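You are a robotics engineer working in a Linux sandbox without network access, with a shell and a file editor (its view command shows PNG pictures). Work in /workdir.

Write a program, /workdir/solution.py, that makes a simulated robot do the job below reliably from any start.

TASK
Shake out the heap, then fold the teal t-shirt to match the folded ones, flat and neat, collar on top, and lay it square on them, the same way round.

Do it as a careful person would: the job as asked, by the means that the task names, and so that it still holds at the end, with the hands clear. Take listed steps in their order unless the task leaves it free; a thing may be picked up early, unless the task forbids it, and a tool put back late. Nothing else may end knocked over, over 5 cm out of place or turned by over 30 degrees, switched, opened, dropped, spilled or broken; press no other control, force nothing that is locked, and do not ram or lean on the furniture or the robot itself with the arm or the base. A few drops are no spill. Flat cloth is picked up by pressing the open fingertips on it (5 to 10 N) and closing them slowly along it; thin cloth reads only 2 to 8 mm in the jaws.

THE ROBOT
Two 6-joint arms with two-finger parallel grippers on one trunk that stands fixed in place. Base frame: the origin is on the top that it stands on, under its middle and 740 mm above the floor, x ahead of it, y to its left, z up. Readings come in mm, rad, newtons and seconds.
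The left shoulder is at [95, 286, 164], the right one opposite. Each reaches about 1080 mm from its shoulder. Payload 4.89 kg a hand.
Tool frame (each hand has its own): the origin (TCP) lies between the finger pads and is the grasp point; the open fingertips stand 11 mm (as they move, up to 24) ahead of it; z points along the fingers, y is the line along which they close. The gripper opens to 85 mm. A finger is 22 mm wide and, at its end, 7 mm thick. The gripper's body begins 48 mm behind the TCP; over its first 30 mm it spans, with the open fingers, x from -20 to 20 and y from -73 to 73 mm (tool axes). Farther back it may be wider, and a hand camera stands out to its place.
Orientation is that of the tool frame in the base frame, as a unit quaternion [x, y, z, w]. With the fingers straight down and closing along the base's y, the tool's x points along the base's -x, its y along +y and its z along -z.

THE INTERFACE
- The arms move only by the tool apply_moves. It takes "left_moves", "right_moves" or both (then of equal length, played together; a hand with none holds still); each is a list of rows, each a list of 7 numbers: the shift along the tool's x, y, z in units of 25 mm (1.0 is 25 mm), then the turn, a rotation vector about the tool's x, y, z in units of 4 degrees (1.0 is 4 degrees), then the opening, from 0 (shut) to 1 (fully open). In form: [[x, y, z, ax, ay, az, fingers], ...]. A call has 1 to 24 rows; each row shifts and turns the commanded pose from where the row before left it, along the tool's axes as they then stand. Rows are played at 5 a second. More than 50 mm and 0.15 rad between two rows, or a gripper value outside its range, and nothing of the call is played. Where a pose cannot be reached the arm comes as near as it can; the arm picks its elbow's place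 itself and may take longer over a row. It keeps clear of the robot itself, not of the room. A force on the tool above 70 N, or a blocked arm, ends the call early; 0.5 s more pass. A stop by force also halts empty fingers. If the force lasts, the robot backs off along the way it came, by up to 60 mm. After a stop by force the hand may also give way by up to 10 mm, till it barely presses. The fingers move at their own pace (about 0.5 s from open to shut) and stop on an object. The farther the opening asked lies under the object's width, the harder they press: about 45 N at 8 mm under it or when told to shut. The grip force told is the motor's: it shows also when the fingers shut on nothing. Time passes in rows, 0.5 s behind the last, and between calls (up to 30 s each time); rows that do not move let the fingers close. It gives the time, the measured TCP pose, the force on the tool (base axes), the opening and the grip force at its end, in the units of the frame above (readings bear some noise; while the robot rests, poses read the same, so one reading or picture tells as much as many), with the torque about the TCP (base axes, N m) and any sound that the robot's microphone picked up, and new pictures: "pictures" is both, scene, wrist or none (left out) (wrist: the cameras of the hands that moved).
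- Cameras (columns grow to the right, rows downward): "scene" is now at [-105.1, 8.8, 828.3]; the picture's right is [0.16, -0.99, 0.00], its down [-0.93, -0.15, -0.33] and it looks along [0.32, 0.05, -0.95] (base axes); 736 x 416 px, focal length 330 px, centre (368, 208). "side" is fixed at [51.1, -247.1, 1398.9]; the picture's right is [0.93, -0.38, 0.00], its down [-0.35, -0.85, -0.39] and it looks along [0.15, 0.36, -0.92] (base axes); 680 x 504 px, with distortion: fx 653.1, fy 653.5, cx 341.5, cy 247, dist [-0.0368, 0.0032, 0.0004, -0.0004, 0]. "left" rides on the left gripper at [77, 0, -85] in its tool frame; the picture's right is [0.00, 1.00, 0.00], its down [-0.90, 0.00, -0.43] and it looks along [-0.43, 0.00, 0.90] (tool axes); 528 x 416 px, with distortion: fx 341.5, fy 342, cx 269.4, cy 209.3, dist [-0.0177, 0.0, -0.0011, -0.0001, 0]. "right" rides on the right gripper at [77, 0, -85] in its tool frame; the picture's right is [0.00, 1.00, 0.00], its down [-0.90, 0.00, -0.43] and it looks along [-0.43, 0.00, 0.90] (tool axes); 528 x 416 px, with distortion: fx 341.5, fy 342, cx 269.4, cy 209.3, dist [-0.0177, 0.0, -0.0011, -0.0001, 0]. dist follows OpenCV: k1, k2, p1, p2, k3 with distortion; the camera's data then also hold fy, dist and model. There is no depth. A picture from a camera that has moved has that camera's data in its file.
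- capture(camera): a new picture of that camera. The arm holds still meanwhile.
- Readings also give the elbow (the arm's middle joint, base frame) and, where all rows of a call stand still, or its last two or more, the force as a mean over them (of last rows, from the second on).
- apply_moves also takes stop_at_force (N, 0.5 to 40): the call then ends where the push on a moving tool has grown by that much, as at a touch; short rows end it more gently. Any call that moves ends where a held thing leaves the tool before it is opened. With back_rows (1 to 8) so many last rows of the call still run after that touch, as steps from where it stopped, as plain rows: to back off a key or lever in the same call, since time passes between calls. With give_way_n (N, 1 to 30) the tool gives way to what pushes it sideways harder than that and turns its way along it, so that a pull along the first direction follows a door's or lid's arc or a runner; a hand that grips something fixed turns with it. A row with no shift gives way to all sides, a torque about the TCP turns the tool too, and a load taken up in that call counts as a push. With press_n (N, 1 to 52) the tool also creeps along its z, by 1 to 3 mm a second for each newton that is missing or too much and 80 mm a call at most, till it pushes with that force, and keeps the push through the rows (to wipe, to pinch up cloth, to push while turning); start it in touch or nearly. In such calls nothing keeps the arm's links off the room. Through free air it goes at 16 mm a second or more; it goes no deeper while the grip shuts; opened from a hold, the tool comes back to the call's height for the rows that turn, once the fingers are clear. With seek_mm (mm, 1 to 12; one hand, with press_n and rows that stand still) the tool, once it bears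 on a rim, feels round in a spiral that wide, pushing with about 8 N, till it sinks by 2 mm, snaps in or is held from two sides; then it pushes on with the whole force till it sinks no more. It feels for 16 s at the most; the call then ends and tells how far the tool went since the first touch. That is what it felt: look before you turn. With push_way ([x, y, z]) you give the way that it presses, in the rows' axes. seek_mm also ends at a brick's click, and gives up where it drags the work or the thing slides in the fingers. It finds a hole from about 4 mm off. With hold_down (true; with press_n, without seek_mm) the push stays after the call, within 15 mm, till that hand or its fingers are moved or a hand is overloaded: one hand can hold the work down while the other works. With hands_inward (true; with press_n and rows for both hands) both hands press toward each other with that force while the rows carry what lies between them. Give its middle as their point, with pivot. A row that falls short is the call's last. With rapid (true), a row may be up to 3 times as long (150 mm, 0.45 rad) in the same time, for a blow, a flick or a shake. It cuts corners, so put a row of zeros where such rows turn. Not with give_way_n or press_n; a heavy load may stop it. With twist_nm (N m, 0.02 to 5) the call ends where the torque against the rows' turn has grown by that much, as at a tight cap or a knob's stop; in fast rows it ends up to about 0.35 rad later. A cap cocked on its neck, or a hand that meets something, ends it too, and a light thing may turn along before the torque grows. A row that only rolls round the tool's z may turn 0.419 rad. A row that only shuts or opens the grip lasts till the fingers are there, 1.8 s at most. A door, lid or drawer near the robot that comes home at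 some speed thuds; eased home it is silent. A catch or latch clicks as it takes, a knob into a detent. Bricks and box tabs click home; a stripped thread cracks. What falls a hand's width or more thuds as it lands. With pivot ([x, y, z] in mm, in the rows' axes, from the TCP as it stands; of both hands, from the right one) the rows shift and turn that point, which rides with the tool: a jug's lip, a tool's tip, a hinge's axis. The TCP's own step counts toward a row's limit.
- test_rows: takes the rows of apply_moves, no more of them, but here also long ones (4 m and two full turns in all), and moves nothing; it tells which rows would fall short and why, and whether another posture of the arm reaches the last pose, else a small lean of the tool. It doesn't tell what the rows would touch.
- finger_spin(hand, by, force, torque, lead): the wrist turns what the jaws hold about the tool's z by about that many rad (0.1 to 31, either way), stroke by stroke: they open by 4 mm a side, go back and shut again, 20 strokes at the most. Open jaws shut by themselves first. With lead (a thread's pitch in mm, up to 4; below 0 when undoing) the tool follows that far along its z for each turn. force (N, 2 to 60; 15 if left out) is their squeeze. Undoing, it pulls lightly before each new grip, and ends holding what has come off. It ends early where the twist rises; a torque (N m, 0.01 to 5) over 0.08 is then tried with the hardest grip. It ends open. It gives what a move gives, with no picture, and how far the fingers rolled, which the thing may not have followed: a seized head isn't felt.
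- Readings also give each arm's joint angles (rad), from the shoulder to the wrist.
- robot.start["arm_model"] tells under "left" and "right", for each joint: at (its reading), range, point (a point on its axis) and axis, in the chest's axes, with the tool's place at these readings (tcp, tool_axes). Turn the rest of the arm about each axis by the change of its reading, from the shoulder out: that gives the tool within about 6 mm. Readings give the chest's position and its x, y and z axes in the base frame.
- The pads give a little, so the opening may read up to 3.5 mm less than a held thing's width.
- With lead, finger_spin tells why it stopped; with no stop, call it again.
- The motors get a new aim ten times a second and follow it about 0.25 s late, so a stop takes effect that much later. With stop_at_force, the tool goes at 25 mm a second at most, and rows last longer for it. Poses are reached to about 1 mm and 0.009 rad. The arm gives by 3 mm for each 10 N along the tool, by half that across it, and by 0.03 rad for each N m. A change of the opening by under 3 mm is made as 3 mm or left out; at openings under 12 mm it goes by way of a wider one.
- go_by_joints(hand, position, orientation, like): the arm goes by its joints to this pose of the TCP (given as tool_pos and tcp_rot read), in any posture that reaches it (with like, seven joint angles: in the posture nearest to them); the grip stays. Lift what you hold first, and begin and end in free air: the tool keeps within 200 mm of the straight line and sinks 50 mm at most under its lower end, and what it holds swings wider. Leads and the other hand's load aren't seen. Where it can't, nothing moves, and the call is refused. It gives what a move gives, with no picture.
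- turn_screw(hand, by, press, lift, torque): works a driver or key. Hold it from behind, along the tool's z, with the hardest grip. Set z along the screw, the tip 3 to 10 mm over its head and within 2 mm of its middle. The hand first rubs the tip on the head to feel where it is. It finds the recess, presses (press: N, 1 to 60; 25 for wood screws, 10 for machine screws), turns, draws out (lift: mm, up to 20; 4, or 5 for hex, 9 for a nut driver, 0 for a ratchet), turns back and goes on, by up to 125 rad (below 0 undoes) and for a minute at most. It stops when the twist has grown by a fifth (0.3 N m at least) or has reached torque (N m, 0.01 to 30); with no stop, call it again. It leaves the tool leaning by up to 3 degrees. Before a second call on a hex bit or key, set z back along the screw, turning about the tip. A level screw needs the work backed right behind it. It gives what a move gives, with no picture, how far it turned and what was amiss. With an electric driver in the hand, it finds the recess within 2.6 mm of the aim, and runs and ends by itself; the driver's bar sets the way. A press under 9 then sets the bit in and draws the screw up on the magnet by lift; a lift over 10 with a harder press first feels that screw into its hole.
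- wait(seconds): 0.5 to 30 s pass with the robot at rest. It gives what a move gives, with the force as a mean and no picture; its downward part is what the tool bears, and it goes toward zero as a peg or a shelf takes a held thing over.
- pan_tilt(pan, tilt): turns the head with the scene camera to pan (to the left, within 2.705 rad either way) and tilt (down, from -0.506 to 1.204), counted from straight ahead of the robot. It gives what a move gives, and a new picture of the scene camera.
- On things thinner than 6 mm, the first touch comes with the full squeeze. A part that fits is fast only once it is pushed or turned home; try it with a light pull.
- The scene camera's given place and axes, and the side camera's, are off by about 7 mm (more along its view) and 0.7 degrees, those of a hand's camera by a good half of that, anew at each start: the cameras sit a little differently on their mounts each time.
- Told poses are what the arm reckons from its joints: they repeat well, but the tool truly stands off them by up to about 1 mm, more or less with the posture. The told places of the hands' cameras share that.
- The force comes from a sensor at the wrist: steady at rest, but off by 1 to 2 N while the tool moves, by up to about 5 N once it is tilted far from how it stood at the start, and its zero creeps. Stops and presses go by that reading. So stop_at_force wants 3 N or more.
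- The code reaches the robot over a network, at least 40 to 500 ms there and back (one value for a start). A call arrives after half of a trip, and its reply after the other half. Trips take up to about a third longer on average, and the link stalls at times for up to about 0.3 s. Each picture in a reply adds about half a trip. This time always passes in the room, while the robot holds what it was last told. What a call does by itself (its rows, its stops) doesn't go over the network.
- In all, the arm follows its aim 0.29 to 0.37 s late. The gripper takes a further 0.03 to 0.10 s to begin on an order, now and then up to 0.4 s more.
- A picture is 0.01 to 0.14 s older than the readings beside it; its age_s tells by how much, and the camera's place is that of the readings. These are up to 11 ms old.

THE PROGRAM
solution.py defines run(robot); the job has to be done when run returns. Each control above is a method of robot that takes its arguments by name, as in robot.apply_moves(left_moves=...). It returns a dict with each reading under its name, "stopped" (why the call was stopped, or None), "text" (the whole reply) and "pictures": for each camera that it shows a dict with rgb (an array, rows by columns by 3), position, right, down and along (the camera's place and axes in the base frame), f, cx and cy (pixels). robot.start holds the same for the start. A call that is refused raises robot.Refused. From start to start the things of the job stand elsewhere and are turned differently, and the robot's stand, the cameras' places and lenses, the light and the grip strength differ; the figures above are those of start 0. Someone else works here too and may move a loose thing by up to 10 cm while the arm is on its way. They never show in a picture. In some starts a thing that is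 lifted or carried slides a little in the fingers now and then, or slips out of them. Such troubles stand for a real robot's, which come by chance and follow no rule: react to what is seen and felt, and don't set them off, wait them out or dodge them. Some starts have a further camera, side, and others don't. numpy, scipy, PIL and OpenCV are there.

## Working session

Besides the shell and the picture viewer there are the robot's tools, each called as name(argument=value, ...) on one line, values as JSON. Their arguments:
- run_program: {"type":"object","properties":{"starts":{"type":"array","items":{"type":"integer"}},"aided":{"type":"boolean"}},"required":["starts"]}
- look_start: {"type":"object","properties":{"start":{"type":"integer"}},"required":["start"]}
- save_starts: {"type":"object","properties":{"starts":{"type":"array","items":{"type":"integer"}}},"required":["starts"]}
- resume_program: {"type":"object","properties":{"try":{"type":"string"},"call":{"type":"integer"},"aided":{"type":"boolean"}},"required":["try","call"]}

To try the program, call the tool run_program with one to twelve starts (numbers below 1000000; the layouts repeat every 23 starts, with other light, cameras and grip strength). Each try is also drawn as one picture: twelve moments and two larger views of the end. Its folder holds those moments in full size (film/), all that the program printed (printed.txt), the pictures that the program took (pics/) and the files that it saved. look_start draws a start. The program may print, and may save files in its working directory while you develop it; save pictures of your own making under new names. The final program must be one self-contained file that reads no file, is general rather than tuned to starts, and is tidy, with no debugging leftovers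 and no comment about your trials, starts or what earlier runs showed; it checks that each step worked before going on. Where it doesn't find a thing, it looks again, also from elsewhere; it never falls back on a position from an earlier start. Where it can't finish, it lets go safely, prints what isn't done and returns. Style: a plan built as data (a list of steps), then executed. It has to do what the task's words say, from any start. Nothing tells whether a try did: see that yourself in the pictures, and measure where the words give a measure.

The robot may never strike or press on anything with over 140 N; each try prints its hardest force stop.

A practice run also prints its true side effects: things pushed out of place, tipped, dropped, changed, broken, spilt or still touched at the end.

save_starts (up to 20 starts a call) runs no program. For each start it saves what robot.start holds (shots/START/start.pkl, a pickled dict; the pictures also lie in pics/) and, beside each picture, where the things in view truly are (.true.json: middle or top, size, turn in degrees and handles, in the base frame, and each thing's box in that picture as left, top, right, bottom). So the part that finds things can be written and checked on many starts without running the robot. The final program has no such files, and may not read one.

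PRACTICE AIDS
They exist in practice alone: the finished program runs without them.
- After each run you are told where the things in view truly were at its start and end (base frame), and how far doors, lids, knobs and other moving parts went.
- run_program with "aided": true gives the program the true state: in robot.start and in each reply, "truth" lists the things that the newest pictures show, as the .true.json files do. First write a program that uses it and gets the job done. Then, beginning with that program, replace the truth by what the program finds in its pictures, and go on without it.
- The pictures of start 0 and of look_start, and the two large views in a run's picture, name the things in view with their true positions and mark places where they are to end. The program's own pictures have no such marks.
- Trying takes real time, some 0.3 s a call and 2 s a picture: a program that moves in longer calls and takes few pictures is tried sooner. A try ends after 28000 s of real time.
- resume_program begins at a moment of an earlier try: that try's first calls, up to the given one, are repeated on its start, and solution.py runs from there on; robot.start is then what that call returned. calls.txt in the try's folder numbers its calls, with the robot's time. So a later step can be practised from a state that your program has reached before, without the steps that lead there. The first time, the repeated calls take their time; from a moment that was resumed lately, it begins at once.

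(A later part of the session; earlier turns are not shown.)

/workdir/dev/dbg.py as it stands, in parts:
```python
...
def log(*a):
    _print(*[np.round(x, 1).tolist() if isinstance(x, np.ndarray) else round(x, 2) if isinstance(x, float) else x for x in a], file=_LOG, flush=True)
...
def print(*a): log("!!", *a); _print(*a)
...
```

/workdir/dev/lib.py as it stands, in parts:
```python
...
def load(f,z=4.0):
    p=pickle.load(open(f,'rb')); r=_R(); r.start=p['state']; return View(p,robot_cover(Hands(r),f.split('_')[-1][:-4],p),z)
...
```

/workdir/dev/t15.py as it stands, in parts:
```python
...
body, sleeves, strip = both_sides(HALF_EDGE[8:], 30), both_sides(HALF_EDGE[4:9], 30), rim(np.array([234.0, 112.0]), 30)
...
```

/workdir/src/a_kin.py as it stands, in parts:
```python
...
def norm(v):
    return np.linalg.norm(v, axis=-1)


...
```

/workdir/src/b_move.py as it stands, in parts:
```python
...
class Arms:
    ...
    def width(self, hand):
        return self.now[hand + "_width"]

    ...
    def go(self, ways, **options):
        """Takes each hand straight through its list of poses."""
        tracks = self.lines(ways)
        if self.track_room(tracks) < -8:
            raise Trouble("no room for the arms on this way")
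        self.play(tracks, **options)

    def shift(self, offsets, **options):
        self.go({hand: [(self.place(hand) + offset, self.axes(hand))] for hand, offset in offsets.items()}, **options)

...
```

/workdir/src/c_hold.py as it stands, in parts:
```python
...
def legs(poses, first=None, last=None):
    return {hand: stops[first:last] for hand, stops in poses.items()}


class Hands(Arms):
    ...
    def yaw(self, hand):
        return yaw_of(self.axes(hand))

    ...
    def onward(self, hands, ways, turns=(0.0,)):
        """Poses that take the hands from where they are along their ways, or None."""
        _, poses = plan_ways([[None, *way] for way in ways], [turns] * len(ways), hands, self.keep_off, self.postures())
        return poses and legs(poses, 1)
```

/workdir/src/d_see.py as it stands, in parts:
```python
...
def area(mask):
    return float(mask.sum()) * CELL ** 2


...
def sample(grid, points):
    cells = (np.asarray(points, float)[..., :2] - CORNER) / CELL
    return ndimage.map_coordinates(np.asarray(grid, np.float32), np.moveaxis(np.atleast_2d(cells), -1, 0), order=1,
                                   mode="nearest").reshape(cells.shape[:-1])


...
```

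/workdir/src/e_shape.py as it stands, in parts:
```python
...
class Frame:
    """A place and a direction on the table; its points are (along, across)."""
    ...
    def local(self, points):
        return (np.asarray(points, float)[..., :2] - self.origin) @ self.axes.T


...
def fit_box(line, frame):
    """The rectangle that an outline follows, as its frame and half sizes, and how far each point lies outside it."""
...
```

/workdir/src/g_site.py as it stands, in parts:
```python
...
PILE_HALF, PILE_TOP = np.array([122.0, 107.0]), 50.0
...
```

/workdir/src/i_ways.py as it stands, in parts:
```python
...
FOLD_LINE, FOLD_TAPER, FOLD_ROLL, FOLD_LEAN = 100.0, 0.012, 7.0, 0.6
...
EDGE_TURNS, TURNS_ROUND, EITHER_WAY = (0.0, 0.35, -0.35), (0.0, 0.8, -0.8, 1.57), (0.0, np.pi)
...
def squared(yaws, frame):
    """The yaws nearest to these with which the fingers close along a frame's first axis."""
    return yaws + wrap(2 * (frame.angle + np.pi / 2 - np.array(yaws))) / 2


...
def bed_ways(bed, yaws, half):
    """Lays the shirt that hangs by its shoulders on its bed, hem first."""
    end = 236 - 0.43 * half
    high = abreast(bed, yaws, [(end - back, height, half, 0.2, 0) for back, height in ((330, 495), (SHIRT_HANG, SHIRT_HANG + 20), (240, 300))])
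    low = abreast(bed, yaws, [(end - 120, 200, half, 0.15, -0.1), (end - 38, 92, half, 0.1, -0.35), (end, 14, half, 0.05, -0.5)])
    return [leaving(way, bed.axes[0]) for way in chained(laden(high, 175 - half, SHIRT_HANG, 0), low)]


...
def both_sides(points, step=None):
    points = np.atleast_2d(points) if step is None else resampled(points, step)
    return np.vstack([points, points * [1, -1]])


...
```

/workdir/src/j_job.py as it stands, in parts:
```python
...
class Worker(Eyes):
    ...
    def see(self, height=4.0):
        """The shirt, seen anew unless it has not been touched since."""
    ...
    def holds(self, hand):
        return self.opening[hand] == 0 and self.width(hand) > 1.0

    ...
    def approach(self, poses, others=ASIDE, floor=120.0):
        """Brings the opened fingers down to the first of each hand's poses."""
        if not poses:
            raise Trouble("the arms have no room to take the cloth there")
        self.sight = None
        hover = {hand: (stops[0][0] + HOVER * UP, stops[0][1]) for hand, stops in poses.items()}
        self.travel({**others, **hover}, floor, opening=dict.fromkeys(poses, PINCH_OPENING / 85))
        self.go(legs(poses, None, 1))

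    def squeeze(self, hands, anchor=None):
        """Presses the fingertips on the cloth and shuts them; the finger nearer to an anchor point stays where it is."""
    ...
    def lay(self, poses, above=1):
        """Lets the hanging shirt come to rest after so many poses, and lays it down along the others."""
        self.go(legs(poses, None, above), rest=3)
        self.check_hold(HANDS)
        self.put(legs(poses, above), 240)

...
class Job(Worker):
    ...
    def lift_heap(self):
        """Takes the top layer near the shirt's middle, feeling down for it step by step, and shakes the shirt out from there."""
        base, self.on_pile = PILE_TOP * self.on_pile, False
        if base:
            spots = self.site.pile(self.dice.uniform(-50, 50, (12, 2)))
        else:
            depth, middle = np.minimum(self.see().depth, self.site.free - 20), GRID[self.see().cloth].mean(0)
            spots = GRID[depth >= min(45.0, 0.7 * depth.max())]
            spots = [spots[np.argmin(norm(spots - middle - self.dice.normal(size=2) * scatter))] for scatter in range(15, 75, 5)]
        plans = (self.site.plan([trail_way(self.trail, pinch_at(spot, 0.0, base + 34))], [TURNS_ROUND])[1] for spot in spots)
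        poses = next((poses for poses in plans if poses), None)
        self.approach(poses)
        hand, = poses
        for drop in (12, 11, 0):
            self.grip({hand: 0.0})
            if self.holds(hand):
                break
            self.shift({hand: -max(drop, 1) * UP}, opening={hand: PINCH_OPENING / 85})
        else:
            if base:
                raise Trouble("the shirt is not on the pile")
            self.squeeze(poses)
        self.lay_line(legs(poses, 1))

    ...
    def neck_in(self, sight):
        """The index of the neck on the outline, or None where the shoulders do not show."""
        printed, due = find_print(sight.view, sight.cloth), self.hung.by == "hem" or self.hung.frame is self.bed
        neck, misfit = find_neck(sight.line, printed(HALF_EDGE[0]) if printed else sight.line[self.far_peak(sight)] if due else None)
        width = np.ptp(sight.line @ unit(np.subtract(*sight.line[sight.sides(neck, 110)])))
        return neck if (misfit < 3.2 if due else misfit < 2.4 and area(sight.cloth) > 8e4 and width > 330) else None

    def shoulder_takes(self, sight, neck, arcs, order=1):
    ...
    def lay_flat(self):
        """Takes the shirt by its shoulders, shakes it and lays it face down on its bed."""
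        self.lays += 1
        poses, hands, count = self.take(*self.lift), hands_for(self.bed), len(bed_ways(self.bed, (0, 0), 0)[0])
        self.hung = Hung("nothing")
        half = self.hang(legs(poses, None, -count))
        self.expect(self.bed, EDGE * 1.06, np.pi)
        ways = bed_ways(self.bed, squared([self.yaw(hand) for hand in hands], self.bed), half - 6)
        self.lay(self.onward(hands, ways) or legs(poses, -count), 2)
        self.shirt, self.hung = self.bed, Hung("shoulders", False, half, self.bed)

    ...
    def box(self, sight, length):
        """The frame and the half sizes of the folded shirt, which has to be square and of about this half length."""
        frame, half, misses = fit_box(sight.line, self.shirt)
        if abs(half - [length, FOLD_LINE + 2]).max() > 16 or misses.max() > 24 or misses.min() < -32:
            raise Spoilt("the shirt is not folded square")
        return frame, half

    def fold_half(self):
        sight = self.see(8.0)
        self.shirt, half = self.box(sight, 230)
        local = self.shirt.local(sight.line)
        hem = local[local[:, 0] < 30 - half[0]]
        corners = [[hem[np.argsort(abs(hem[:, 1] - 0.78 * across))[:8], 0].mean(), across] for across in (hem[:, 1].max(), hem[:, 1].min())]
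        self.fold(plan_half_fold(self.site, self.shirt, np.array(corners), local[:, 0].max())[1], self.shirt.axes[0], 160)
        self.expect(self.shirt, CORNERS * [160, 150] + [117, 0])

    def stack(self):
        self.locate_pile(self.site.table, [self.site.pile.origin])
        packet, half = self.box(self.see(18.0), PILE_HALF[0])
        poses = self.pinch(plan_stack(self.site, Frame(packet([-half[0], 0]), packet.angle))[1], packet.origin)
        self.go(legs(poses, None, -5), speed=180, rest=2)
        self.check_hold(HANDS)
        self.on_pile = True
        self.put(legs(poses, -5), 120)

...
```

```bash
cd /workdir && export OMP_NUM_THREADS=1; mkdir -p /tmp/oldplaces; mv /tmp/places*.pkl /tmp/oldplaces/; (timeout 570 python3 /tmp/q63.py 6 1 5 7 10 0 2 3 4 8 9 > /tmp/o0.txt 2>&1 &); timeout 560 python3 /tmp/q63.py 22 11 12 13 14 15 16 17 18 19 20 21; cat /tmp/o0.txt
```

```text
22 bed [300. 190.] 239 t135 | 0 0 h6 s8 | 0 0 h8 s9 | 0 0 h5 s8 | 0 0 h9 s9
11 bed [348. -26.] -5 t11 | 0 0 h2 s1 | 0 0 h2 s1 | 0 0 h3 s1 | 0 0 h3 s1
12 bed [372. -56.] -14 t16 | 0 0 h2 s3 | 0 0 h2 s3 | 0 0 h2 s3 | 0 0 h2 s3
13 bed [ 276. -164.] -25 t83 | 0 0 h2 s2 | 1 0 h3 s2 | 3 3 h3 s1 | 0 3 h4 s2
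14 bed [372. -26.] -5 t16 | 0 0 h2 s7 | 0 0 h2 s7 | 0 0 h2 s7 | 0 0 h2 s7
15 bed [276.  64.] -55 t66 | 0 0 h3 s1 | 0 0 h4 s1 | 8 3 h4 s1 | 3 3 h5 s1
16 bed [348. -56.] -10 t18 | 0 0 h2 s1 | 0 0 h2 s1 | 0 0 h3 s1 | 0 0 h3 s1
17 bed [294.  76.] -45 t33 | 0 0 h4 s1 | 0 0 h3 s1 | 2 8 h5 s1 | 0 4 h6 s1
 6 bed [330. 142.] 250 t133 | 6 0 h2 s8 | 0 0 h8 s8 | 0 1 h2 s8 | 0 0 h4 s8
 1 bed [ 252. -194.] -29 t127 | 1 0 h3 s1 | 9 0 h4 s2 | 5 3 h3 s1 | 4 3 h100 s2
 5 bed [ 288. -170.] -20 t36 | 0 0 h3 s3 | 1 0 h4 s3 | 0 0 h2 s3 | 1 3 h4 s4
 7 bed [258.  46.] -59 t88 | 0 0 h4 s1 | 0 0 h3 s2 | 8 1 h3 s2 | 1 3 h3 s2
10 bed [282.  82.] -45 t54 | 0 0 h7 s2 | 0 3 h3 s2 | 6 0 h6 s2 | 0 3 h6 s2
```

```bash
cd /workdir && export OMP_NUM_THREADS=1; (timeout 400 python3 /tmp/q63.py 0 2 3 4 8 9 > /tmp/o0.txt 2>&1 &); cat > /tmp/q74.py <<'E'
import re,sys,glob,numpy as np
for d in sorted(glob.glob('/workdir/runs/'+sys.argv[1])):
    out=''
    for l in open(d+'/log.txt'):
        m=re.search(r'  (\S*lay_flat) \| l (\[.*?\]).*\| r (\[.*?\])',l)
        if m:
            h=np.linalg.norm(np.subtract(eval(m[2]),eval(m[3])))/2
            if m[1]=='squeeze<pinch<take<lay_flat': out=f'{d[-3:]} take {h:.0f}'
            if m[1]=='hang<lay_flat' and 'STOP' in l: out+=f' taut {h:.0f}'
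            if m[1]=='lay<lay_flat': out+=f' high {h:.0f}'
            if m[1]=='grip<put<lay<lay_flat': out+=f' low {h:.0f}'
        if 'flatness' in l and out: print(out,[round(x,3 if x<1 else None) for x in eval(l.split('flatness')[1])]); out=''
E
python3 /tmp/q74.py '026_*'; timeout 400 python3 /tmp/q63.py 18 19 20 21; sleep 20; cat /tmp/o0.txt
```

```text
161 take 151 taut 178 high 152 low 155 [4, 2, 2, 0.037, 248]
162 take 153 taut 176 high 170 low 170 [3, 6, 9, 0.03, 216]
162 take 157 taut 170 high 163 low 163 [6, 3, 7, 0.012, 196]
162 take 162 taut 174 high 168 low 169 [4, 4, 23, 0.018, 195]
165 take 157 taut 170 high 163 low 164 [5, 3, 8, 0.001, 215]
166 take 145 taut 158 high 145 low 144 [5, 3, 7, 0.005, 223]
167 take 127 taut 150 high 128 low 127 [18, 20, 17, 0.094, 190]
167 take 163 taut 199 high 162 low 162 [7, 6, 82, 0.073, 224]
167 take 158 taut 195 high 159 low 158 [8, 12, 40, 0.083, 208]
167 take 112 taut 125 high 113 low 113 [58, 15, 23, 0.091, 151]
167 take 120 taut 138 high 132 low 131 [27, 17, 34, 0.065, 230]
167 take 130 taut 149 high 132 low 131 [12, 11, 17, 0.063, 186]
167 take 125 taut 134 high 128 low 128 [20, 11, 40, 0.103, 188]
167 take 144 taut 169 high 145 low 142 [9, 6, 52, 0.066, 204]
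167 take 130 taut 150 high 131 low 129 [12, 11, 20, 0.083, 192]
167 take 143 taut 162 high 143 low 142 [11, 15, 13, 0.067, 197]
167 take 161 taut 185 high 162 low 161 [9, 10, 16, 0.058, 213]
167 take 126 taut 152 high 128 low 127 [18, 16, 43, 0.102, 192]
168 take 158 taut 177 high 158 low 159 [5, 5, 42, 0.018, 197]
168 take 148 taut 158 high 149 low 150 [4, 2, 36, 0.013, 198]
168 take 130 taut 151 high 144 low 147 [6, 3, 10, 0.015, 195]
168 take 156 taut 174 high 157 low 156 [8, 5, 6, 0.003, 221]
171 take 159 taut 162 high 158 low 160 [4, 2, 15, 0.003, 234]
171 take 155 taut 212 high 155 low 157 [4, 4, 47, 0.066, 201]
171 take 142 taut 164 high 158 low 161 [7, 2, 11, 0.014, 211]
174 take 127 taut 134 high 128 low 130 [30, 23, 19, 0.146, 175]
174 take 149 taut 214 high 149 low 151 [6, 3, 78, 0.071, 194]
174 take 144 taut 157 high 151 low 149 [5, 3, 9, 0.014, 196]
179 take 131 taut 169 high 162 low 161 [4, 4, 15, 0.005, 225]
180 take 140 taut 166 high 159 low 162 [5, 3, 0.0, 0.029, 180]
181 take 152 taut 172 high 166 low 167 [21, 17, 10, 0.096, 217]
181 take 161 taut 162 high 156 low 159 [49, 42, 15, 0.062, 198]
181 take 159 taut 165 high 159 low 160 [25, 24, 15, 0.06, 204]
181 take 161 taut 178 high 172 low 171 [6, 3, 13, 0.016, 226]
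183 take 152 taut 168 high 162 low 161 [4, 6, 11, 0.029, 222]
183 take 153 taut 169 high 163 low 163 [11, 11, 11, 0.046, 223]
183 take 156 taut 173 high 167 low 166 [11, 7, 10, 0.049, 228]
18 bed [ 276. -164.] -25 t99 | 0 0 h2 s8 | 0 0 h3 s8 | 3 3 h3 s8 | 0 3 h4 s8
19 bed [288.  76.] -45 t52 | 0 0 h4 s1 | 0 0 h4 s1 | 2 4 h5 s1 | 0 3 h6 s1
20 bed [348. -38.] -5 t16 | 0 0 h2 s2 | 0 0 h2 s2 | 0 0 h2 s2 | 0 0 h3 s2
21 bed [342. -56.] -10 t18 | 0 0 h2 s5 | 0 0 h2 s5 | 0 0 h2 s5 | 0 0 h3 s5
 0 bed [264.  58.] -55 t69 | 0 0 h5 s2 | 0 0 h4 s2 | 3 3 h5 s2 | 0 3 h4 s3
 2 bed [276.  70.] -45 t92 | 0 0 h4 s2 | 0 1 h4 s2 | 6 3 h6 s2 | 0 4 h7 s2
```

```bash
cd /workdir && cat /tmp/o0.txt; grep -n "passed its limit" runs/026_start166/log.txt | cut -c1-60; awk '/t=70[0-9]\.|t=71[0-9]\.|t=72[0-9]\.|t=73[0-9]\./ || /^!! spread/' runs/026_start166/log.txt | cut -c1-210; grep -n -B9 "shake out the heap: the cloth is not" runs/026_start171/log.txt | cut -c1-170 | head -44
```

```text
 0 bed [264.  58.] -55 t69 | 0 0 h5 s2 | 0 0 h4 s2 | 3 3 h5 s2 | 0 3 h4 s3
 2 bed [276.  70.] -45 t92 | 0 0 h4 s2 | 0 1 h4 s2 | 6 3 h6 s2 | 0 4 h7 s2
 3 bed [270.  58.] -55 t72 | 0 0 h5 s2 | 0 0 h6 s2 | 3 3 h5 s2 | 3 3 h5 s2
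380:#258 t=709.6 real=5064 cpu=48  approach<pinch<take<sprea
381:!! spread it out: stopped in row 1 (left hand): the forc
393:#264 t=719.7 real=5090 cpu=49  approach<pinch<take<sprea
394:!! spread it out: stopped in row 1 (left hand): the forc
406:#270 t=729.2 real=5117 cpu=49  approach<pinch<take<sprea
407:!! spread it out: stopped in row 1 (left hand): the forc
!! spread it out: the shirt is still tangled
#252 t=700.8 real=5030 cpu=48  put<lay<spread_once<spread_out | l [225, 62, 20] F[-0.2, 0.8, 0.4] w2.7 | r [135, -183, 20] F[-1.4, -0.9, 2.6] w3.1
#253 t=702.0 real=5040 cpu=48  grip<put<lay<spread_once<spread_out | l [225, 62, 20] F[-0.3, 0.6, -0.1] w33.7 | r [136, -183, 19] F[-0.7, -1.1, 0.9] w34.3
#254 t=703.4 real=5048 cpu=48  put<lay<spread_once<spread_out | l [201, 69, 85] F[-0.6, 0.1, -0.7] w33.7 | r [112, -175, 85] F[-0.3, -0.5, 0.0] w34.3
#255 t=705.6 real=5056 cpu=48  travel<look<see<spread_out | l [319, -68, 482] F[-0.8, 0.4, -1.9] w85.3 | r [500, -470, 279] F[-0.4, 0.7, -0.6] w85.3
#256 t=705.6 real=5056 cpu=48 left look<see<spread_out
#257 t=708.4 real=5059 cpu=48  travel<approach<pinch<take<spread_once<spread_out | l [259, 63, 42] F[0.1, 0.2, 0.6] w42.2 | r [164, -245, 46] F[-0.5, -0.7, 1.2] w41.5
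#258 t=709.6 real=5064 cpu=48  approach<pinch<take<spread_once<spread_out | l [258, 64, 9] F[-0.2, 0.4, 1.8] w42.2 | r [163, -244, 12] F[-0.7, -1.0, -0.5] w41.5 STOP stopped in row 1 (left hand): the force on t
!! spread it out: stopped in row 1 (left hand): the force on the tool passed its limit at 70 N (the readings are from after the stop); the commanded pose is now the measured one
#259 t=710.6 real=5070 cpu=48  grip<let_go | l [258, 64, 9] F[-0.3, 0.3, 1.7] w42.2 | r [163, -244, 12] F[-0.4, -1.0, -0.3] w41.5
#260 t=712.0 real=5077 cpu=48  shift<let_go | l [258, 65, 150] F[-0.4, 0.0, -0.2] w42.2 | r [163, -245, 150] F[-1.3, -0.1, 0.0] w41.5
#261 t=714.9 real=5079 cpu=48  travel<look<see<spread_out | l [501, 469, 278] F[-0.4, 0.3, 0.1] w85.3 | r [207, -65, 354] F[-1.1, -1.8, 0.0] w85.3
#262 t=714.9 real=5080 cpu=48 right look<see<spread_out
#263 t=718.5 real=5084 cpu=49  travel<approach<pinch<take<spread_once<spread_out | l [278, 67, 43] F[-0.1, 0.5, 0.7] w42.2 | r [164, -235, 46] F[-0.8, -0.8, 0.4] w42.2
#264 t=719.7 real=5090 cpu=49  approach<pinch<take<spread_once<spread_out | l [278, 68, 9] F[-0.2, 0.6, 1.8] w42.2 | r [164, -236, 13] F[-0.8, -0.9, 1.0] w42.2 STOP stopped in row 1 (left hand): the force on th
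!! spread it out: stopped in row 1 (left hand): the force on the tool passed its limit at 70 N (the readings are from after the stop); the commanded pose is now the measured one
#265 t=720.7 real=5096 cpu=49  grip<let_go | l [277, 68, 9] F[0.8, 0.4, 1.2] w42.2 | r [164, -236, 14] F[-0.8, -0.8, 1.0] w42.2
#266 t=722.1 real=5104 cpu=49  shift<let_go | l [278, 68, 149] F[-0.6, 0.9, 0.1] w42.2 | r [164, -236, 150] F[-0.8, -1.0, 0.2] w42.2
#267 t=724.7 real=5108 cpu=49  travel<look<see<spread_out | l [500, 470, 279] F[-0.6, -0.1, 0.1] w84.7 | r [212, -100, 371] F[-0.2, 1.1, -0.5] w84.7
#268 t=724.7 real=5109 cpu=49 right look<see<spread_out
#269 t=728.0 real=5112 cpu=49  travel<approach<pinch<take<spread_once<spread_out | l [273, 67, 42] F[0.0, 0.2, 0.6] w42.5 | r [166, -240, 48] F[-1.4, -0.6, 0.8] w41.5
#270 t=729.2 real=5117 cpu=49  approach<pinch<take<spread_once<spread_out | l [274, 67, 9] F[-1.7, 0.5, 2.0] w42.5 | r [167, -242, 13] F[-0.7, -0.8, 0.4] w41.5 STOP stopped in row 1 (left hand): the force on th
!! spread it out: stopped in row 1 (left hand): the force on the tool passed its limit at 70 N (the readings are from after the stop); the commanded pose is now the measured one
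#271 t=730.2 real=5122 cpu=49  grip<let_go | l [274, 67, 9] F[-0.6, 0.4, 1.1] w42.5 | r [167, -241, 13] F[-1.3, -0.8, 0.3] w41.5
#272 t=731.6 real=5129 cpu=49  shift<let_go | l [274, 67, 150] F[-0.6, 0.7, 0.0] w42.5 | r [167, -242, 150] F[-1.0, -0.9, 0.7] w41.5
#273 t=734.0 real=5132 cpu=50  travel<look<see<hang_by_tip | l [500, 470, 280] F[-0.6, 0.2, -0.1] w85.3 | r [231, -87, 348] F[0.4, 0.9, -0.3] w84.7
#274 t=734.0 real=5133 cpu=50 right look<see<hang_by_tip
#275 t=738.1 real=5136 cpu=50  travel<approach<pinch<hang_by_tip | l [229, 769, 310] F[-0.1, 0.2, 0.2] w85.3 | r [341, -18, 43] F[-0.1, 0.4, 0.5] w42.5
#276 t=739.1 real=5139 cpu=50  approach<pinch<hang_by_tip | r [339, -19, 5] F[-1.2, -0.4, 6.4] w42.8
177-     truth [[353.0, -215.0, -34.0], [449.0, -137.0, -45.0], [377.0, -74.0, 18.0], [328.0, -114.0, 17.0]] neck [405.0, -157.0, 0.0] open 0.29 top 34.0
178-     fit_box [351. -69.] -55 size [210. 217.] out 22 in -10
179-!! lay it on the pile: the shirt is not folded square
180-#126 t=372.8 real=2731 cpu=134  travel<approach<lift_heap | l [230, 769, 306] F[0.3, 0.3, -0.9] w85.1 | r [358, -91, 75] F[-0.7, -0.6, 0.4] w42.5
181-#127 t=373.7 real=2733 cpu=134  approach<lift_heap | r [359, -92, 34] F[0.1, 0.0, -0.2] w42.5
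182-#128 t=375.7 real=2741 cpu=134  grip<lift_heap | r [359, -92, 33] F[-0.2, 0.4, 0.1] w0.0
183-#129 t=377.4 real=2752 cpu=134  shift<lift_heap | r [358, -91, 21] F[0.2, -0.4, 0.7] w42.5
184-#130 t=383.1 real=2793 cpu=134  grip<lift_heap | r [358, -91, 21] F[0.3, -0.1, 0.7] w1.1
185-#131 t=385.5 real=2803 cpu=134  lay_line<lift_heap | r [187, -260, 590] F[0.0, -0.2, -0.4] w0.0
186:!! shake out the heap: the cloth is not in the fingers
--
189-#134 t=389.9 real=2808 cpu=134  travel<look<see<lift_heap | l [500, 470, 278] F[-0.2, 0.2, 0.1] w85.1 | r [387, -55, 304] F[-0.9, -0.1, 0.8] w85.1
190-#135 t=389.9 real=2809 cpu=134 right look<see<lift_heap
191-     truth [[353.0, -215.0, -34.0], [449.0, -137.0, -45.0], [376.0, -76.0, 17.0], [328.0, -114.0, 17.0]] neck [405.0, -157.0, 0.0] open 0.29 top 34.0
192-#136 t=392.2 real=2811 cpu=135  travel<approach<lift_heap | l [230, 770, 307] F[0.2, 0.3, -0.2] w85.1 | r [330, -84, 75] F[0.3, 0.0, -0.7] w42.2
193-#137 t=393.1 real=2812 cpu=135  approach<lift_heap | r [330, -84, 34] F[-0.4, 0.4, 0.1] w42.2
194-#138 t=394.9 real=2817 cpu=135  grip<lift_heap | r [330, -84, 34] F[-0.6, 0.3, 0.2] w0.0
195-#139 t=395.9 real=2822 cpu=135  shift<lift_heap | r [330, -84, 22] F[0.3, 0.4, 0.2] w42.2
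196-#140 t=401.6 real=2872 cpu=135  grip<lift_heap | r [330, -84, 22] F[0.5, 0.1, 0.0] w1.1
197-#141 t=404.1 real=2879 cpu=135  lay_line<lift_heap | r [187, -259, 590] F[0.4, -0.1, -1.2] w0.0
198:!! shake out the heap: the cloth is not in the fingers
```

```bash
cd /workdir && tail -12 runs/026_start162/log.txt | cut -c1-220; ls runs/026_start162 | head -20; ls runs/026_start162/film | tail -3; cat /tmp/o0.txt
```

```text
#327 t=890.8 real=5802 cpu=98  lay<spread_once<spread_out | l [469, -28, 520] F[0.0, -0.7, -0.9] w3.2 | r [327, -335, 520] F[0.9, 1.9, -1.5] w3.5
#328 t=894.7 real=5820 cpu=98  put<lay<spread_once<spread_out | l [154, 77, 21] F[0.5, 0.0, 0.2] w3.2 | r [44, -157, 20] F[0.1, 1.7, -0.1] w3.5
#329 t=900.6 real=5841 cpu=98  grip<put<lay<spread_once<spread_out | l [154, 77, 21] F[0.2, 0.1, -0.1] w34.0 | r [44, -157, 20] F[0.4, 1.4, -0.6] w34.5
#330 t=901.9 real=5845 cpu=98  put<lay<spread_once<spread_out | l [130, 86, 84] F[0.6, -0.1, -1.2] w34.0 | r [21, -150, 85] F[0.7, 1.2, -1.4] w34.5
     spread_once hung hem 177 guesses 2
#331 t=904.5 real=5854 cpu=98  travel<look<see<spread_out | l [500, 469, 281] F[0.0, 0.0, -0.5] w85.2 | r [131, -162, 545] F[0.6, 1.2, -0.9] w85.2
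#332 t=904.5 real=5856 cpu=98 right look<see<spread_out
     truth [[27.0, -176.0, 16.0], [138.0, 81.0, 19.0], [326.0, 41.0, 1.0], [164.0, -295.0, 1.0]] neck [373.0, -168.0, 2.0] open 0.68 top 46.0
     find_neck [ 379. -170.] misfit 0.3 expected [ 378. -172.] area 122
     plan_lift ([[412.0, -25.0], [275.0, -263.0]], (None, True))
#333 t=908.9 real=5874 cpu=99  travel | l [509, 189, 297] F[0.1, 0.3, -0.3] w85.2 | r [509, -191, 297] F[0.0, 1.3, -0.7] w85.2
!! Not done: lay it face down; check that it lies flat; fold the right side in; fold the left side in; fold it in half; lay it on the pile; check it on the pile; push the pile back
calls.txt
film
film.png
log.txt
p002_scene.pkl
p004_left.pkl
p006_right.pkl
p016_right.pkl
p026_right.pkl
p038_right.pkl
p050_right.pkl
p062_right.pkl
p074_right.pkl
p090_right.pkl
p102_right.pkl
p110_right.pkl
p118_right.pkl
p134_right.pkl
p144_right.pkl
p156_right.pkl
09_615s.png
10_861s.png
11_909s.png
 0 bed [264.  58.] -55 t69 | 0 0 h5 s2 | 0 0 h4 s2 | 3 3 h5 s2 | 0 3 h4 s3
 2 bed [276.  70.] -45 t92 | 0 0 h4 s2 | 0 1 h4 s2 | 6 3 h6 s2 | 0 4 h7 s2
 3 bed [270.  58.] -55 t72 | 0 0 h5 s2 | 0 0 h6 s2 | 3 3 h5 s2 | 3 3 h5 s2
 4 bed [330. -98.] -14 t18 | 0 0 h2 s3 | 0 0 h2 s3 | 0 0 h2 s3 | 0 0 h3 s3
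```

View /workdir/runs/026_start162/film.png

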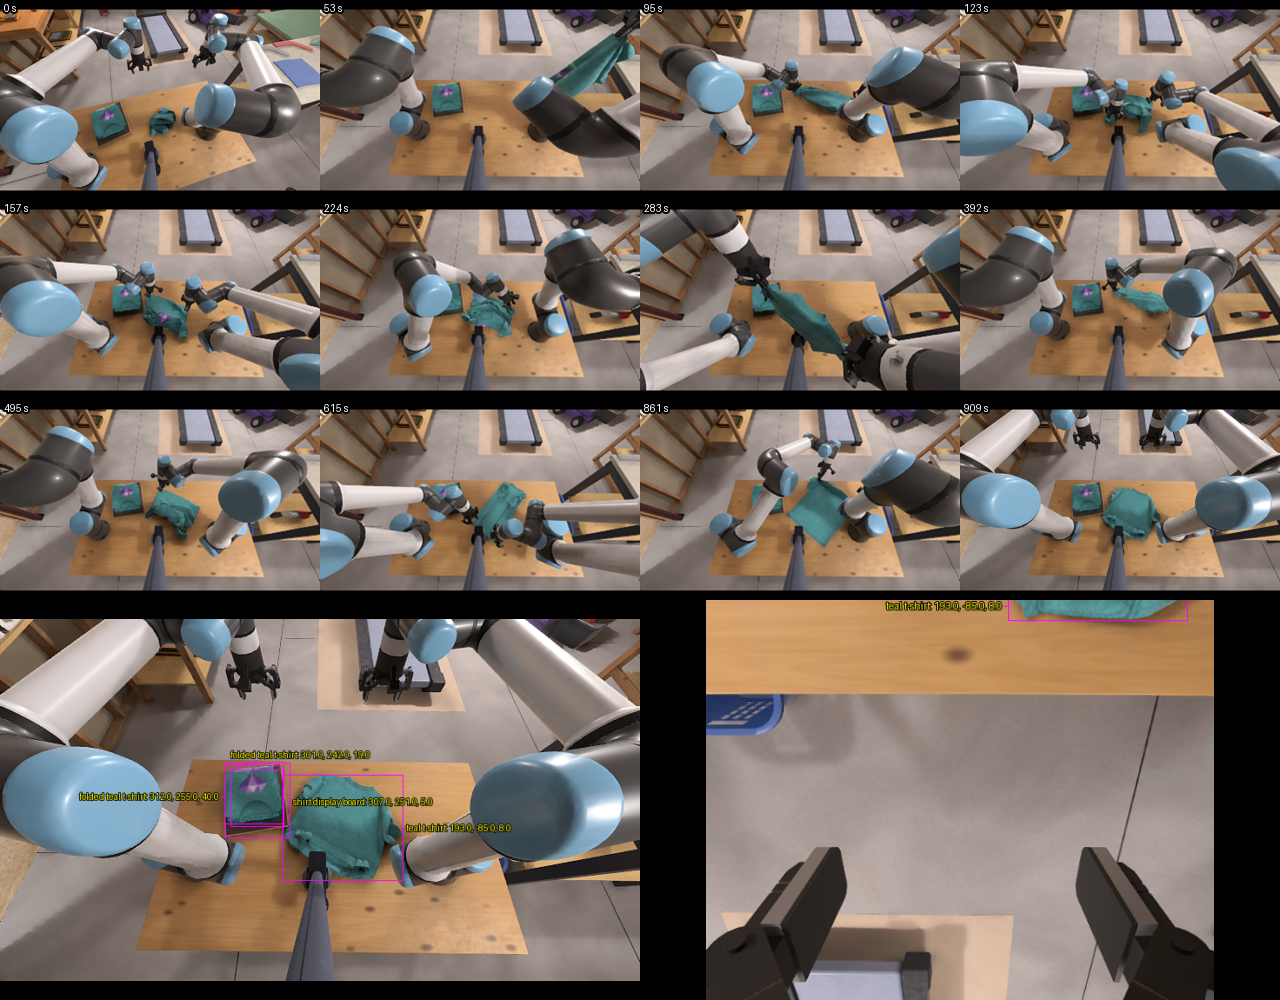

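```bash
cd /workdir && export OMP_NUM_THREADS=1; python3 - <<'E'
p='src/j_job.py'; s=open(p).read()
def rep(a,b):
    global s
    assert s.count(a)==1,a
    s=s.replace(a,b)
rep("""        self.go(legs(poses, None, 1))

""","""        by_board = any(sample(self.site.board, place) < 55 for place, _ in hover.values())
        self.go(legs(poses, None, 1), **({"stop_at_force": 15} if by_board else {}))

""")
rep("""            if self.holds(hand):
                break
            self.shift(""","""            if self.width(hand) > 1.8:
                break
            self.shift(""")
rep("""        return neck if (misfit < 3.2 if due else misfit < 2.4 and area(sight.cloth) > 8e4 and width > 330) else None
""","""        wide_open = area(sight.cloth) > 8e4 and width > 330
        if self.hung.by == "hem" and wide_open:
            return neck if misfit < 6.5 else None
        return neck if (misfit < 3.2 if due else misfit < 2.4 and wide_open) else None
""")
rep("""        ways = bed_ways(self.bed, squared([self.yaw(hand) for hand in hands], self.bed), half - 6)
        self.lay(self.onward(hands, ways) or legs(poses, -count), 2)
""","""        yaws = squared([self.yaw(hand) for hand in hands], self.bed)
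        plans = (self.onward(hands, bed_ways(self.bed, yaws, half - slack), EDGE_TURNS) for slack in (6, 14, 24))
        self.lay(next(filter(None, plans), legs(poses, -count)), 2)
""")
rep("""        frame, half, misses = fit_box(sight.line, self.shirt)
        if abs(half - [length, FOLD_LINE + 2]).max() > 16 or misses.max() > 24 or misses.min() < -32:
""","""        frame, half, misses = fit_box(sight.line, self.shirt)
        hanging_over = max(0.0, length - half[0]) * (sample(self.site.table, frame(both_sides([half[0], 50]))).min() < 10)
        frame, half = Frame(frame([hanging_over, 0]), frame.angle), half + [hanging_over, 0]
        misses = misses[sample(self.site.table, sight.line) > 10]
        if abs(half - [length, FOLD_LINE + 5]).max() > 17 or hanging_over > 25 or misses.max() > 24 or misses.min() < -32:
""")
rep("np.array(corners), local[:, 0].max())[1]","np.array(corners), max(local[:, 0].max(), half[0]))[1]")
rep("packet, half = self.box(self.see(18.0), PILE_HALF[0])","packet, half = self.box(self.see(18.0), 116)")
open(p,'w').write(s)
E
cat dev/dbg.py | head -90; cat dev/mock.py | head -70
```

```text
import time as _time, pickle as _pickle, os as _os, re as _re, sys as _sys
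_T0 = _time.time(); _LOG = open("log.txt", "w"); _N = [0]
START = int(_re.findall(r"start(\d+)", _os.getcwd() + "start11")[0])
def log(*a):
    _print(*[np.round(x, 1).tolist() if isinstance(x, np.ndarray) else round(x, 2) if isinstance(x, float) else x for x in a], file=_LOG, flush=True)
_print = print
def print(*a): log("!!", *a); _print(*a)
_call = Arms.call
def _fr(f): return None if f is None else (*f.origin.tolist(), f.angle)
def _logged(self, control, **arguments):
    r = _call(self, control, **arguments); _N[0] += 1
    f = _sys._getframe(1); names = []
    while f and f.f_code.co_name != "run":
        if f.f_code.co_name not in ("send", "play", "<module>", "picture", "<dictcomp>", "<listcomp>", "<lambda>", "go", "view", "wrapped"): names.append(f.f_code.co_name)
        f = f.f_back
    s = f"#{_N[0]} t={r['clock']:.1f} real={_time.time()-_T0:.0f} cpu={_time.process_time():.0f} {arguments.get('camera','')} {'<'.join(names)}"
    if control != "capture":
        for h in HANDS:
            if h + "_moves" in arguments or control == "wait":
                s += f" | {h[0]} {np.round(self.tip(h)).astype(int).tolist()} F{r[h+'_ft_force']} w{r[h+'_width']}"
    if r["stopped"]: s += " STOP " + r["stopped"][:70]
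    for l in r.get("text", "").splitlines():
        if "out of reach" in l: s += " SHORT " + l[:10] + l[l.find("(row"):]
    if "SHORT" in s or (r["stopped"] and "stop_at_force" not in arguments): s += f" Q {self.joints('left').round(2).tolist()} {self.joints('right').round(2).tolist()}"
    log(s)
    for c, p in (r.get("pictures") or {}).items():
        site = getattr(self, "site", None)
        _pickle.dump(dict(p, names=names, frames={k: _fr(getattr(self, k, None)) for k in ("lane", "bed", "shirt", "trail")}, pile=site and _fr(site.pile),
                          state={k: v for k, v in r.items() if k not in ("pictures", "text")}), open(f"p{_N[0]:03d}_{c}.pkl", "wb"))
    t = truth(r)
    if t and r.get("pictures"): log("     truth", t["own_corners"], "neck", t["neck"], "open", t["lies_open"], "top", t["top_z"])
    return r
Arms.call = _logged
def truth(r, name="teal t-shirt"):
    T = r.get("truth") or []
    for t in (T if isinstance(T, list) else T["things"]):
        if t["name"] == name: return t

def _watch(owner, name, show):
    inner = owner[name] if isinstance(owner, dict) else getattr(owner, name)
    def wrapped(*a, **k):
        r = inner(*a, **k); log("    ", name, show(r, *a)); return r
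    owner.__setitem__(name, wrapped) if isinstance(owner, dict) else setattr(owner, name, wrapped)
_watch(globals(), "find_neck", lambda r, line, e=None: f"{line[r[0]].round()} misfit {r[1]:.1f} expected {e is not None and e.round()} area {cv2.contourArea(line.astype(np.float32))/1e3:.0f}")
_watch(globals(), "choose_bed", lambda r, site: r and (r.origin, round(np.degrees(r.angle))))
_watch(globals(), "choose_trail", lambda r, *a: r and (r.origin, round(np.degrees(r.angle))))
_watch(globals(), "choose_lane", lambda r, site: r and (r.origin, round(np.degrees(r.angle))))
_watch(globals(), "plan_lift", lambda r, site, take, *a: (take.grips.round().tolist(), r and (r[0] and list(r[0]), True)))
_watch(globals(), "find_hem", lambda r, line, f: f"{line[r[1]].round()} misfit {r[0]:.1f} half {r[2]}")
_watch(globals(), "fit_box", lambda r, *a: f"{r[0].origin.round()} {np.degrees(r[0].angle):.0f} size {(2*r[1]).round()} out {r[2].max():.0f} in {r[2].min():.0f}")
_watch(globals(), "measure_pile", lambda r, *a: r and (r.origin.round().tolist(), round(np.degrees(r.angle), 1)))
_watch(Job, "flatness", lambda r, *a: np.round(r, 3).tolist())
_watch(Job, "neatness", lambda r, *a: np.round(r, 2).tolist())
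_watch(Job, "hang", lambda r, *a: round(r))
_watch(Job, "spread_once", lambda r, job, *a: f"hung {job.hung.by} {job.hung.half and round(job.hung.half)} guesses {job.guesses}")
_watch(Job, "survey", lambda r, job, *a: f"home {job.home.origin.round()} aside {job.aside.round()} offset {job.home.local(job.aside).round()}")
_watch(Job, "move_board", lambda r, job, goal, *a: f"goal {goal.round()} now {job.site.pile.origin.round()} {np.degrees(job.site.pile.angle):.1f} home {np.degrees(job.home.angle):.1f}")
"""Stand-in for the robot with painted pictures: checks control flow and that calls are well formed."""
import os, runpy, time
exec(open('/workdir/dev/lib.py').read())
def texture(f):
    v=load(f); m=max(blobs(solid(v)),key=lambda b:area(b&(norm(GRID-[380,-60])<200))); return v.rgb,m
class Mock:
    class Refused(Exception): pass
    def __init__(s, n):
        s.start=pickle.load(open(f'/workdir/shots/{n}/start.pkl','rb')); s.st=dict(s.start); s.eyes=Eyes(s)
        v,table,s.pile=site_of(n); s.bg=np.where((table>0)[...,None],np.uint8([170,125,80]),np.uint8([130,125,125]))
        m=solid(v)&~filled(s.pile(CORNERS*(PILE_HALF+45)))&(table>0); s.cloth=[(blobs(m)[0],(50,125,125))]
        s.D=texture('/workdir/runs/012_start14/p025_right.pkl'); s.sides=set(); s.cam=dict(s.start['pictures']['scene']); s.cpu=time.process_time()
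    def out(s,**k): return {**s.st,'pictures':{},'stopped':None,**k}
    def frames(s):
        f=sys._getframe(); d={}
        while f: d.setdefault(f.f_code.co_name,f.f_locals); f=f.f_back
        return d
    def released(s):
        d=s.frames(); job=d['run']['job']; T=(50,125,125)
        if 'lay_line' in d:
            F=job.trail; s.cloth=[(filled(F([[-235,0],[-100,50],[100,70],[235,0],[0,-60]]))&(job.site.posts>0),T)]
        elif 'spread_once' in d:
            F=Frame(job.lane([-35,0]),job.lane.angle); m=filled(F(EDGE*[1,1])); P=F.local(GRID); m&=(P[...,0]>-130)&(job.site.posts>0)
            s.cloth=[(m,T)]+([(filled(F(GEM+[GEM_AT,0])),(120,70,170))] if int(os.environ.get('UP',1)) else [])
        elif 'lay_flat' in d: s.F=Frame(job.bed.origin+[4,-6],job.bed.angle+.03); s.sides=set(); s.cloth=[(filled(s.F(EDGE)),T)]
        elif 'fold_side' in d:
            s.sides.add(d['fold_side']['side']); E=EDGE.copy(); E[:,1]=np.clip(E[:,1],-107 if -1 in s.sides else -999,107 if 1 in s.sides else 999); s.cloth=[(filled(s.F(E)),T)]
        elif 'fold_half' in d: s.cloth=[(filled(s.F(CORNERS*[117,107]+[117,0])),T)]
        elif 'stack' in d: s.cloth=[]
    def apply_moves(s,**k):
        lim=3 if k.get('rapid') else 1; opened=False; pushing='push' in s.frames() and 'stop_at_force' in k; part=0.45 if 'stop_at_force' in k and not pushing else 1
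        for h in HANDS:
            rows=k.get(h+'_moves')
            if not rows: continue
            assert len(rows)<=24
            p0=p=np.array(s.st[h+'_tool_pos'],float); R=Rotation.from_quat(s.st[h+'_tcp_rot']).as_matrix()
            for r in rows:
                r=np.array(r); assert norm(r[:3])*25<=50*lim and np.radians(norm(r[3:6])*4)<=0.15*lim and 0<=r[6]<=1, r
                p=p+R@r[:3]*25*part; R=R@spin(np.radians(r[3:6]*4)*part)
            q=inverse(h,p,R)[0]; opened|=s.st[h+'_width']<10 and rows[-1][6]>0
            s.st.update({h+'_tool_pos':p.tolist(),h+'_tcp_rot':Rotation.from_matrix(R).as_quat().tolist(),h+'_joint angles':np.insert(q,2,0).tolist(),h+'_width':max(4.5,85*rows[-1][6])})
            n=len(rows)
            if pushing and k['stop_at_force']==30:
                mv=(p-p0)[:2]; s.pile=Frame(s.pile.origin+mv*(1-19/norm(mv)),s.pile.angle+0.03)
        s.st['clock']+=0.7+0.2*n
        if opened: s.released()
        return s.out(stopped='force' if 'stop_at_force' in k and not pushing else None)
    def render(s,cam):
        d=s.frames()
        top=s.bg.copy()
        for m,c in s.cloth: top[m]=c[m] if np.ndim(c)==3 else c
        pile=np.zeros_like(top); pile[filled(s.pile(CORNERS*PILE_HALF))]=(50,125,125); pile[filled(s.pile(GEM*[-1,1]+[35,0]))]=(120,70,170)
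        h,w=cam['rgb'].shape[:2]; u,v=np.meshgrid(np.arange(w),np.arange(h)); cam={**cam,'dist':[0.]*5,'fy':cam['f']}
        ray=np.asarray(cam['along'])+((u-cam['cx'])/cam['f'])[...,None]*cam['right']+((v-cam['cy'])/cam['f'])[...,None]*cam['down']
        def at_z(im,z):
            P=cam['position']+ray*((z-cam['position'][2])/np.minimum(ray[...,2],-1e-3))[...,None]; c=((P[...,:2]-CORNER)/CELL).astype(np.float32)
            return cv2.remap(im,c[...,1],c[...,0],cv2.INTER_NEAREST)
        a,b=at_z(top,4),at_z(pile,45); cam['rgb']=np.where(b.any(-1,keepdims=True),b,a); return cam
    def capture(s,camera):
        m=s.eyes.mounts[camera]; p=np.array(s.st[camera+'_tool_pos']); R=Rotation.from_quat(s.st[camera+'_tcp_rot']).as_matrix()
        return s.out(pictures={camera:s.render({**m,'position':p+R@m['position'],**{k:R@m[k] for k in ('right','down','along')}})})
    def pan_tilt(s,pan,tilt):
        s.st['clock']+=1.4; a=np.array([np.cos(pan)*np.cos(tilt),np.sin(pan)*np.cos(tilt),-np.sin(tilt)]); r=np.array([np.sin(pan),-np.cos(pan),0])
        return s.out(pictures={'scene':s.render({**s.cam,'position':np.array(s.cam['position']),'along':a,'right':r,'down':np.cross(a,r)})})
    def wait(s,seconds): s.st['clock']+=seconds; return s.out()
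if __name__=='__main__':
  for n in map(int,sys.argv[1:]):
    d=f'/tmp/mock/m_start{n}'; os.system(f'rm -rf {d}'); os.makedirs(d); os.chdir(d); t=time.process_time(); M=Mock(n)
    runpy.run_path('/workdir/solution.py')['run'](M)
    print('==',n,'clock %.0f cpu %.0f'%(M.st['clock'],time.process_time()-t),flush=True)
```

```bash
cd /workdir && export OMP_NUM_THREADS=1; cat > /tmp/q75.py <<'E'
import glob,pickle,sys,numpy as np
for d in sorted(glob.glob('/workdir/runs/02[36]_*')):
    last=None; out=[]
    for f in sorted(glob.glob(d+'/p[0-9]*.pkl')):
        p=pickle.load(open(f,'rb')); T=p['state'].get('truth') or []; T=T if isinstance(T,list) else T['things']
        b=[t for t in T if 'board' in t['name']]
        if not b: continue
        c=np.array(b[0]['centre'][:2])
        if last is not None and np.linalg.norm(c-last)>4: out.append((f[-14:-4].strip('/p_'),round(p['state']['clock']),'move_board' in p['names'],(c-last).round().tolist()))
        last=c
    print(d[-12:],out)
E
python3 /tmp/q75.py
```

```text
023_start139 [('293_right', 783, False, [4.0, 8.0])]
023_start140 [('286_left', 775, True, [-97.0, -59.0])]
023_start141 [('025_left', 92, True, [91.0, 64.0]), ('220_left', 692, True, [-94.0, -66.0])]
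023_start143 []
023_start144 []
023_start145 [('056_right', 200, False, [138.0, 127.0])]
023_start147 [('025_left', 91, True, [30.0, 50.0])]
023_start148 [('025_left', 85, True, [73.0, 227.0])]
023_start152 []
023_start153 [('035_right', 139, False, [114.0, 144.0])]
023_start155 [('037_right', 136, False, [177.0, 161.0]), ('222_left', 658, True, [-174.0, -157.0])]
023_start160 []
026_start161 []
026_start162 []
026_start165 []
026_start166 []
026_start167 []
026_start168 [('025_left', 85, True, [160.0, 78.0])]
026_start171 [('059_right', 202, False, [63.0, 179.0])]
026_start174 []
026_start179 []
026_start180 [('125_right', 403, False, [120.0, 125.0])]
026_start181 []
026_start183 []
```

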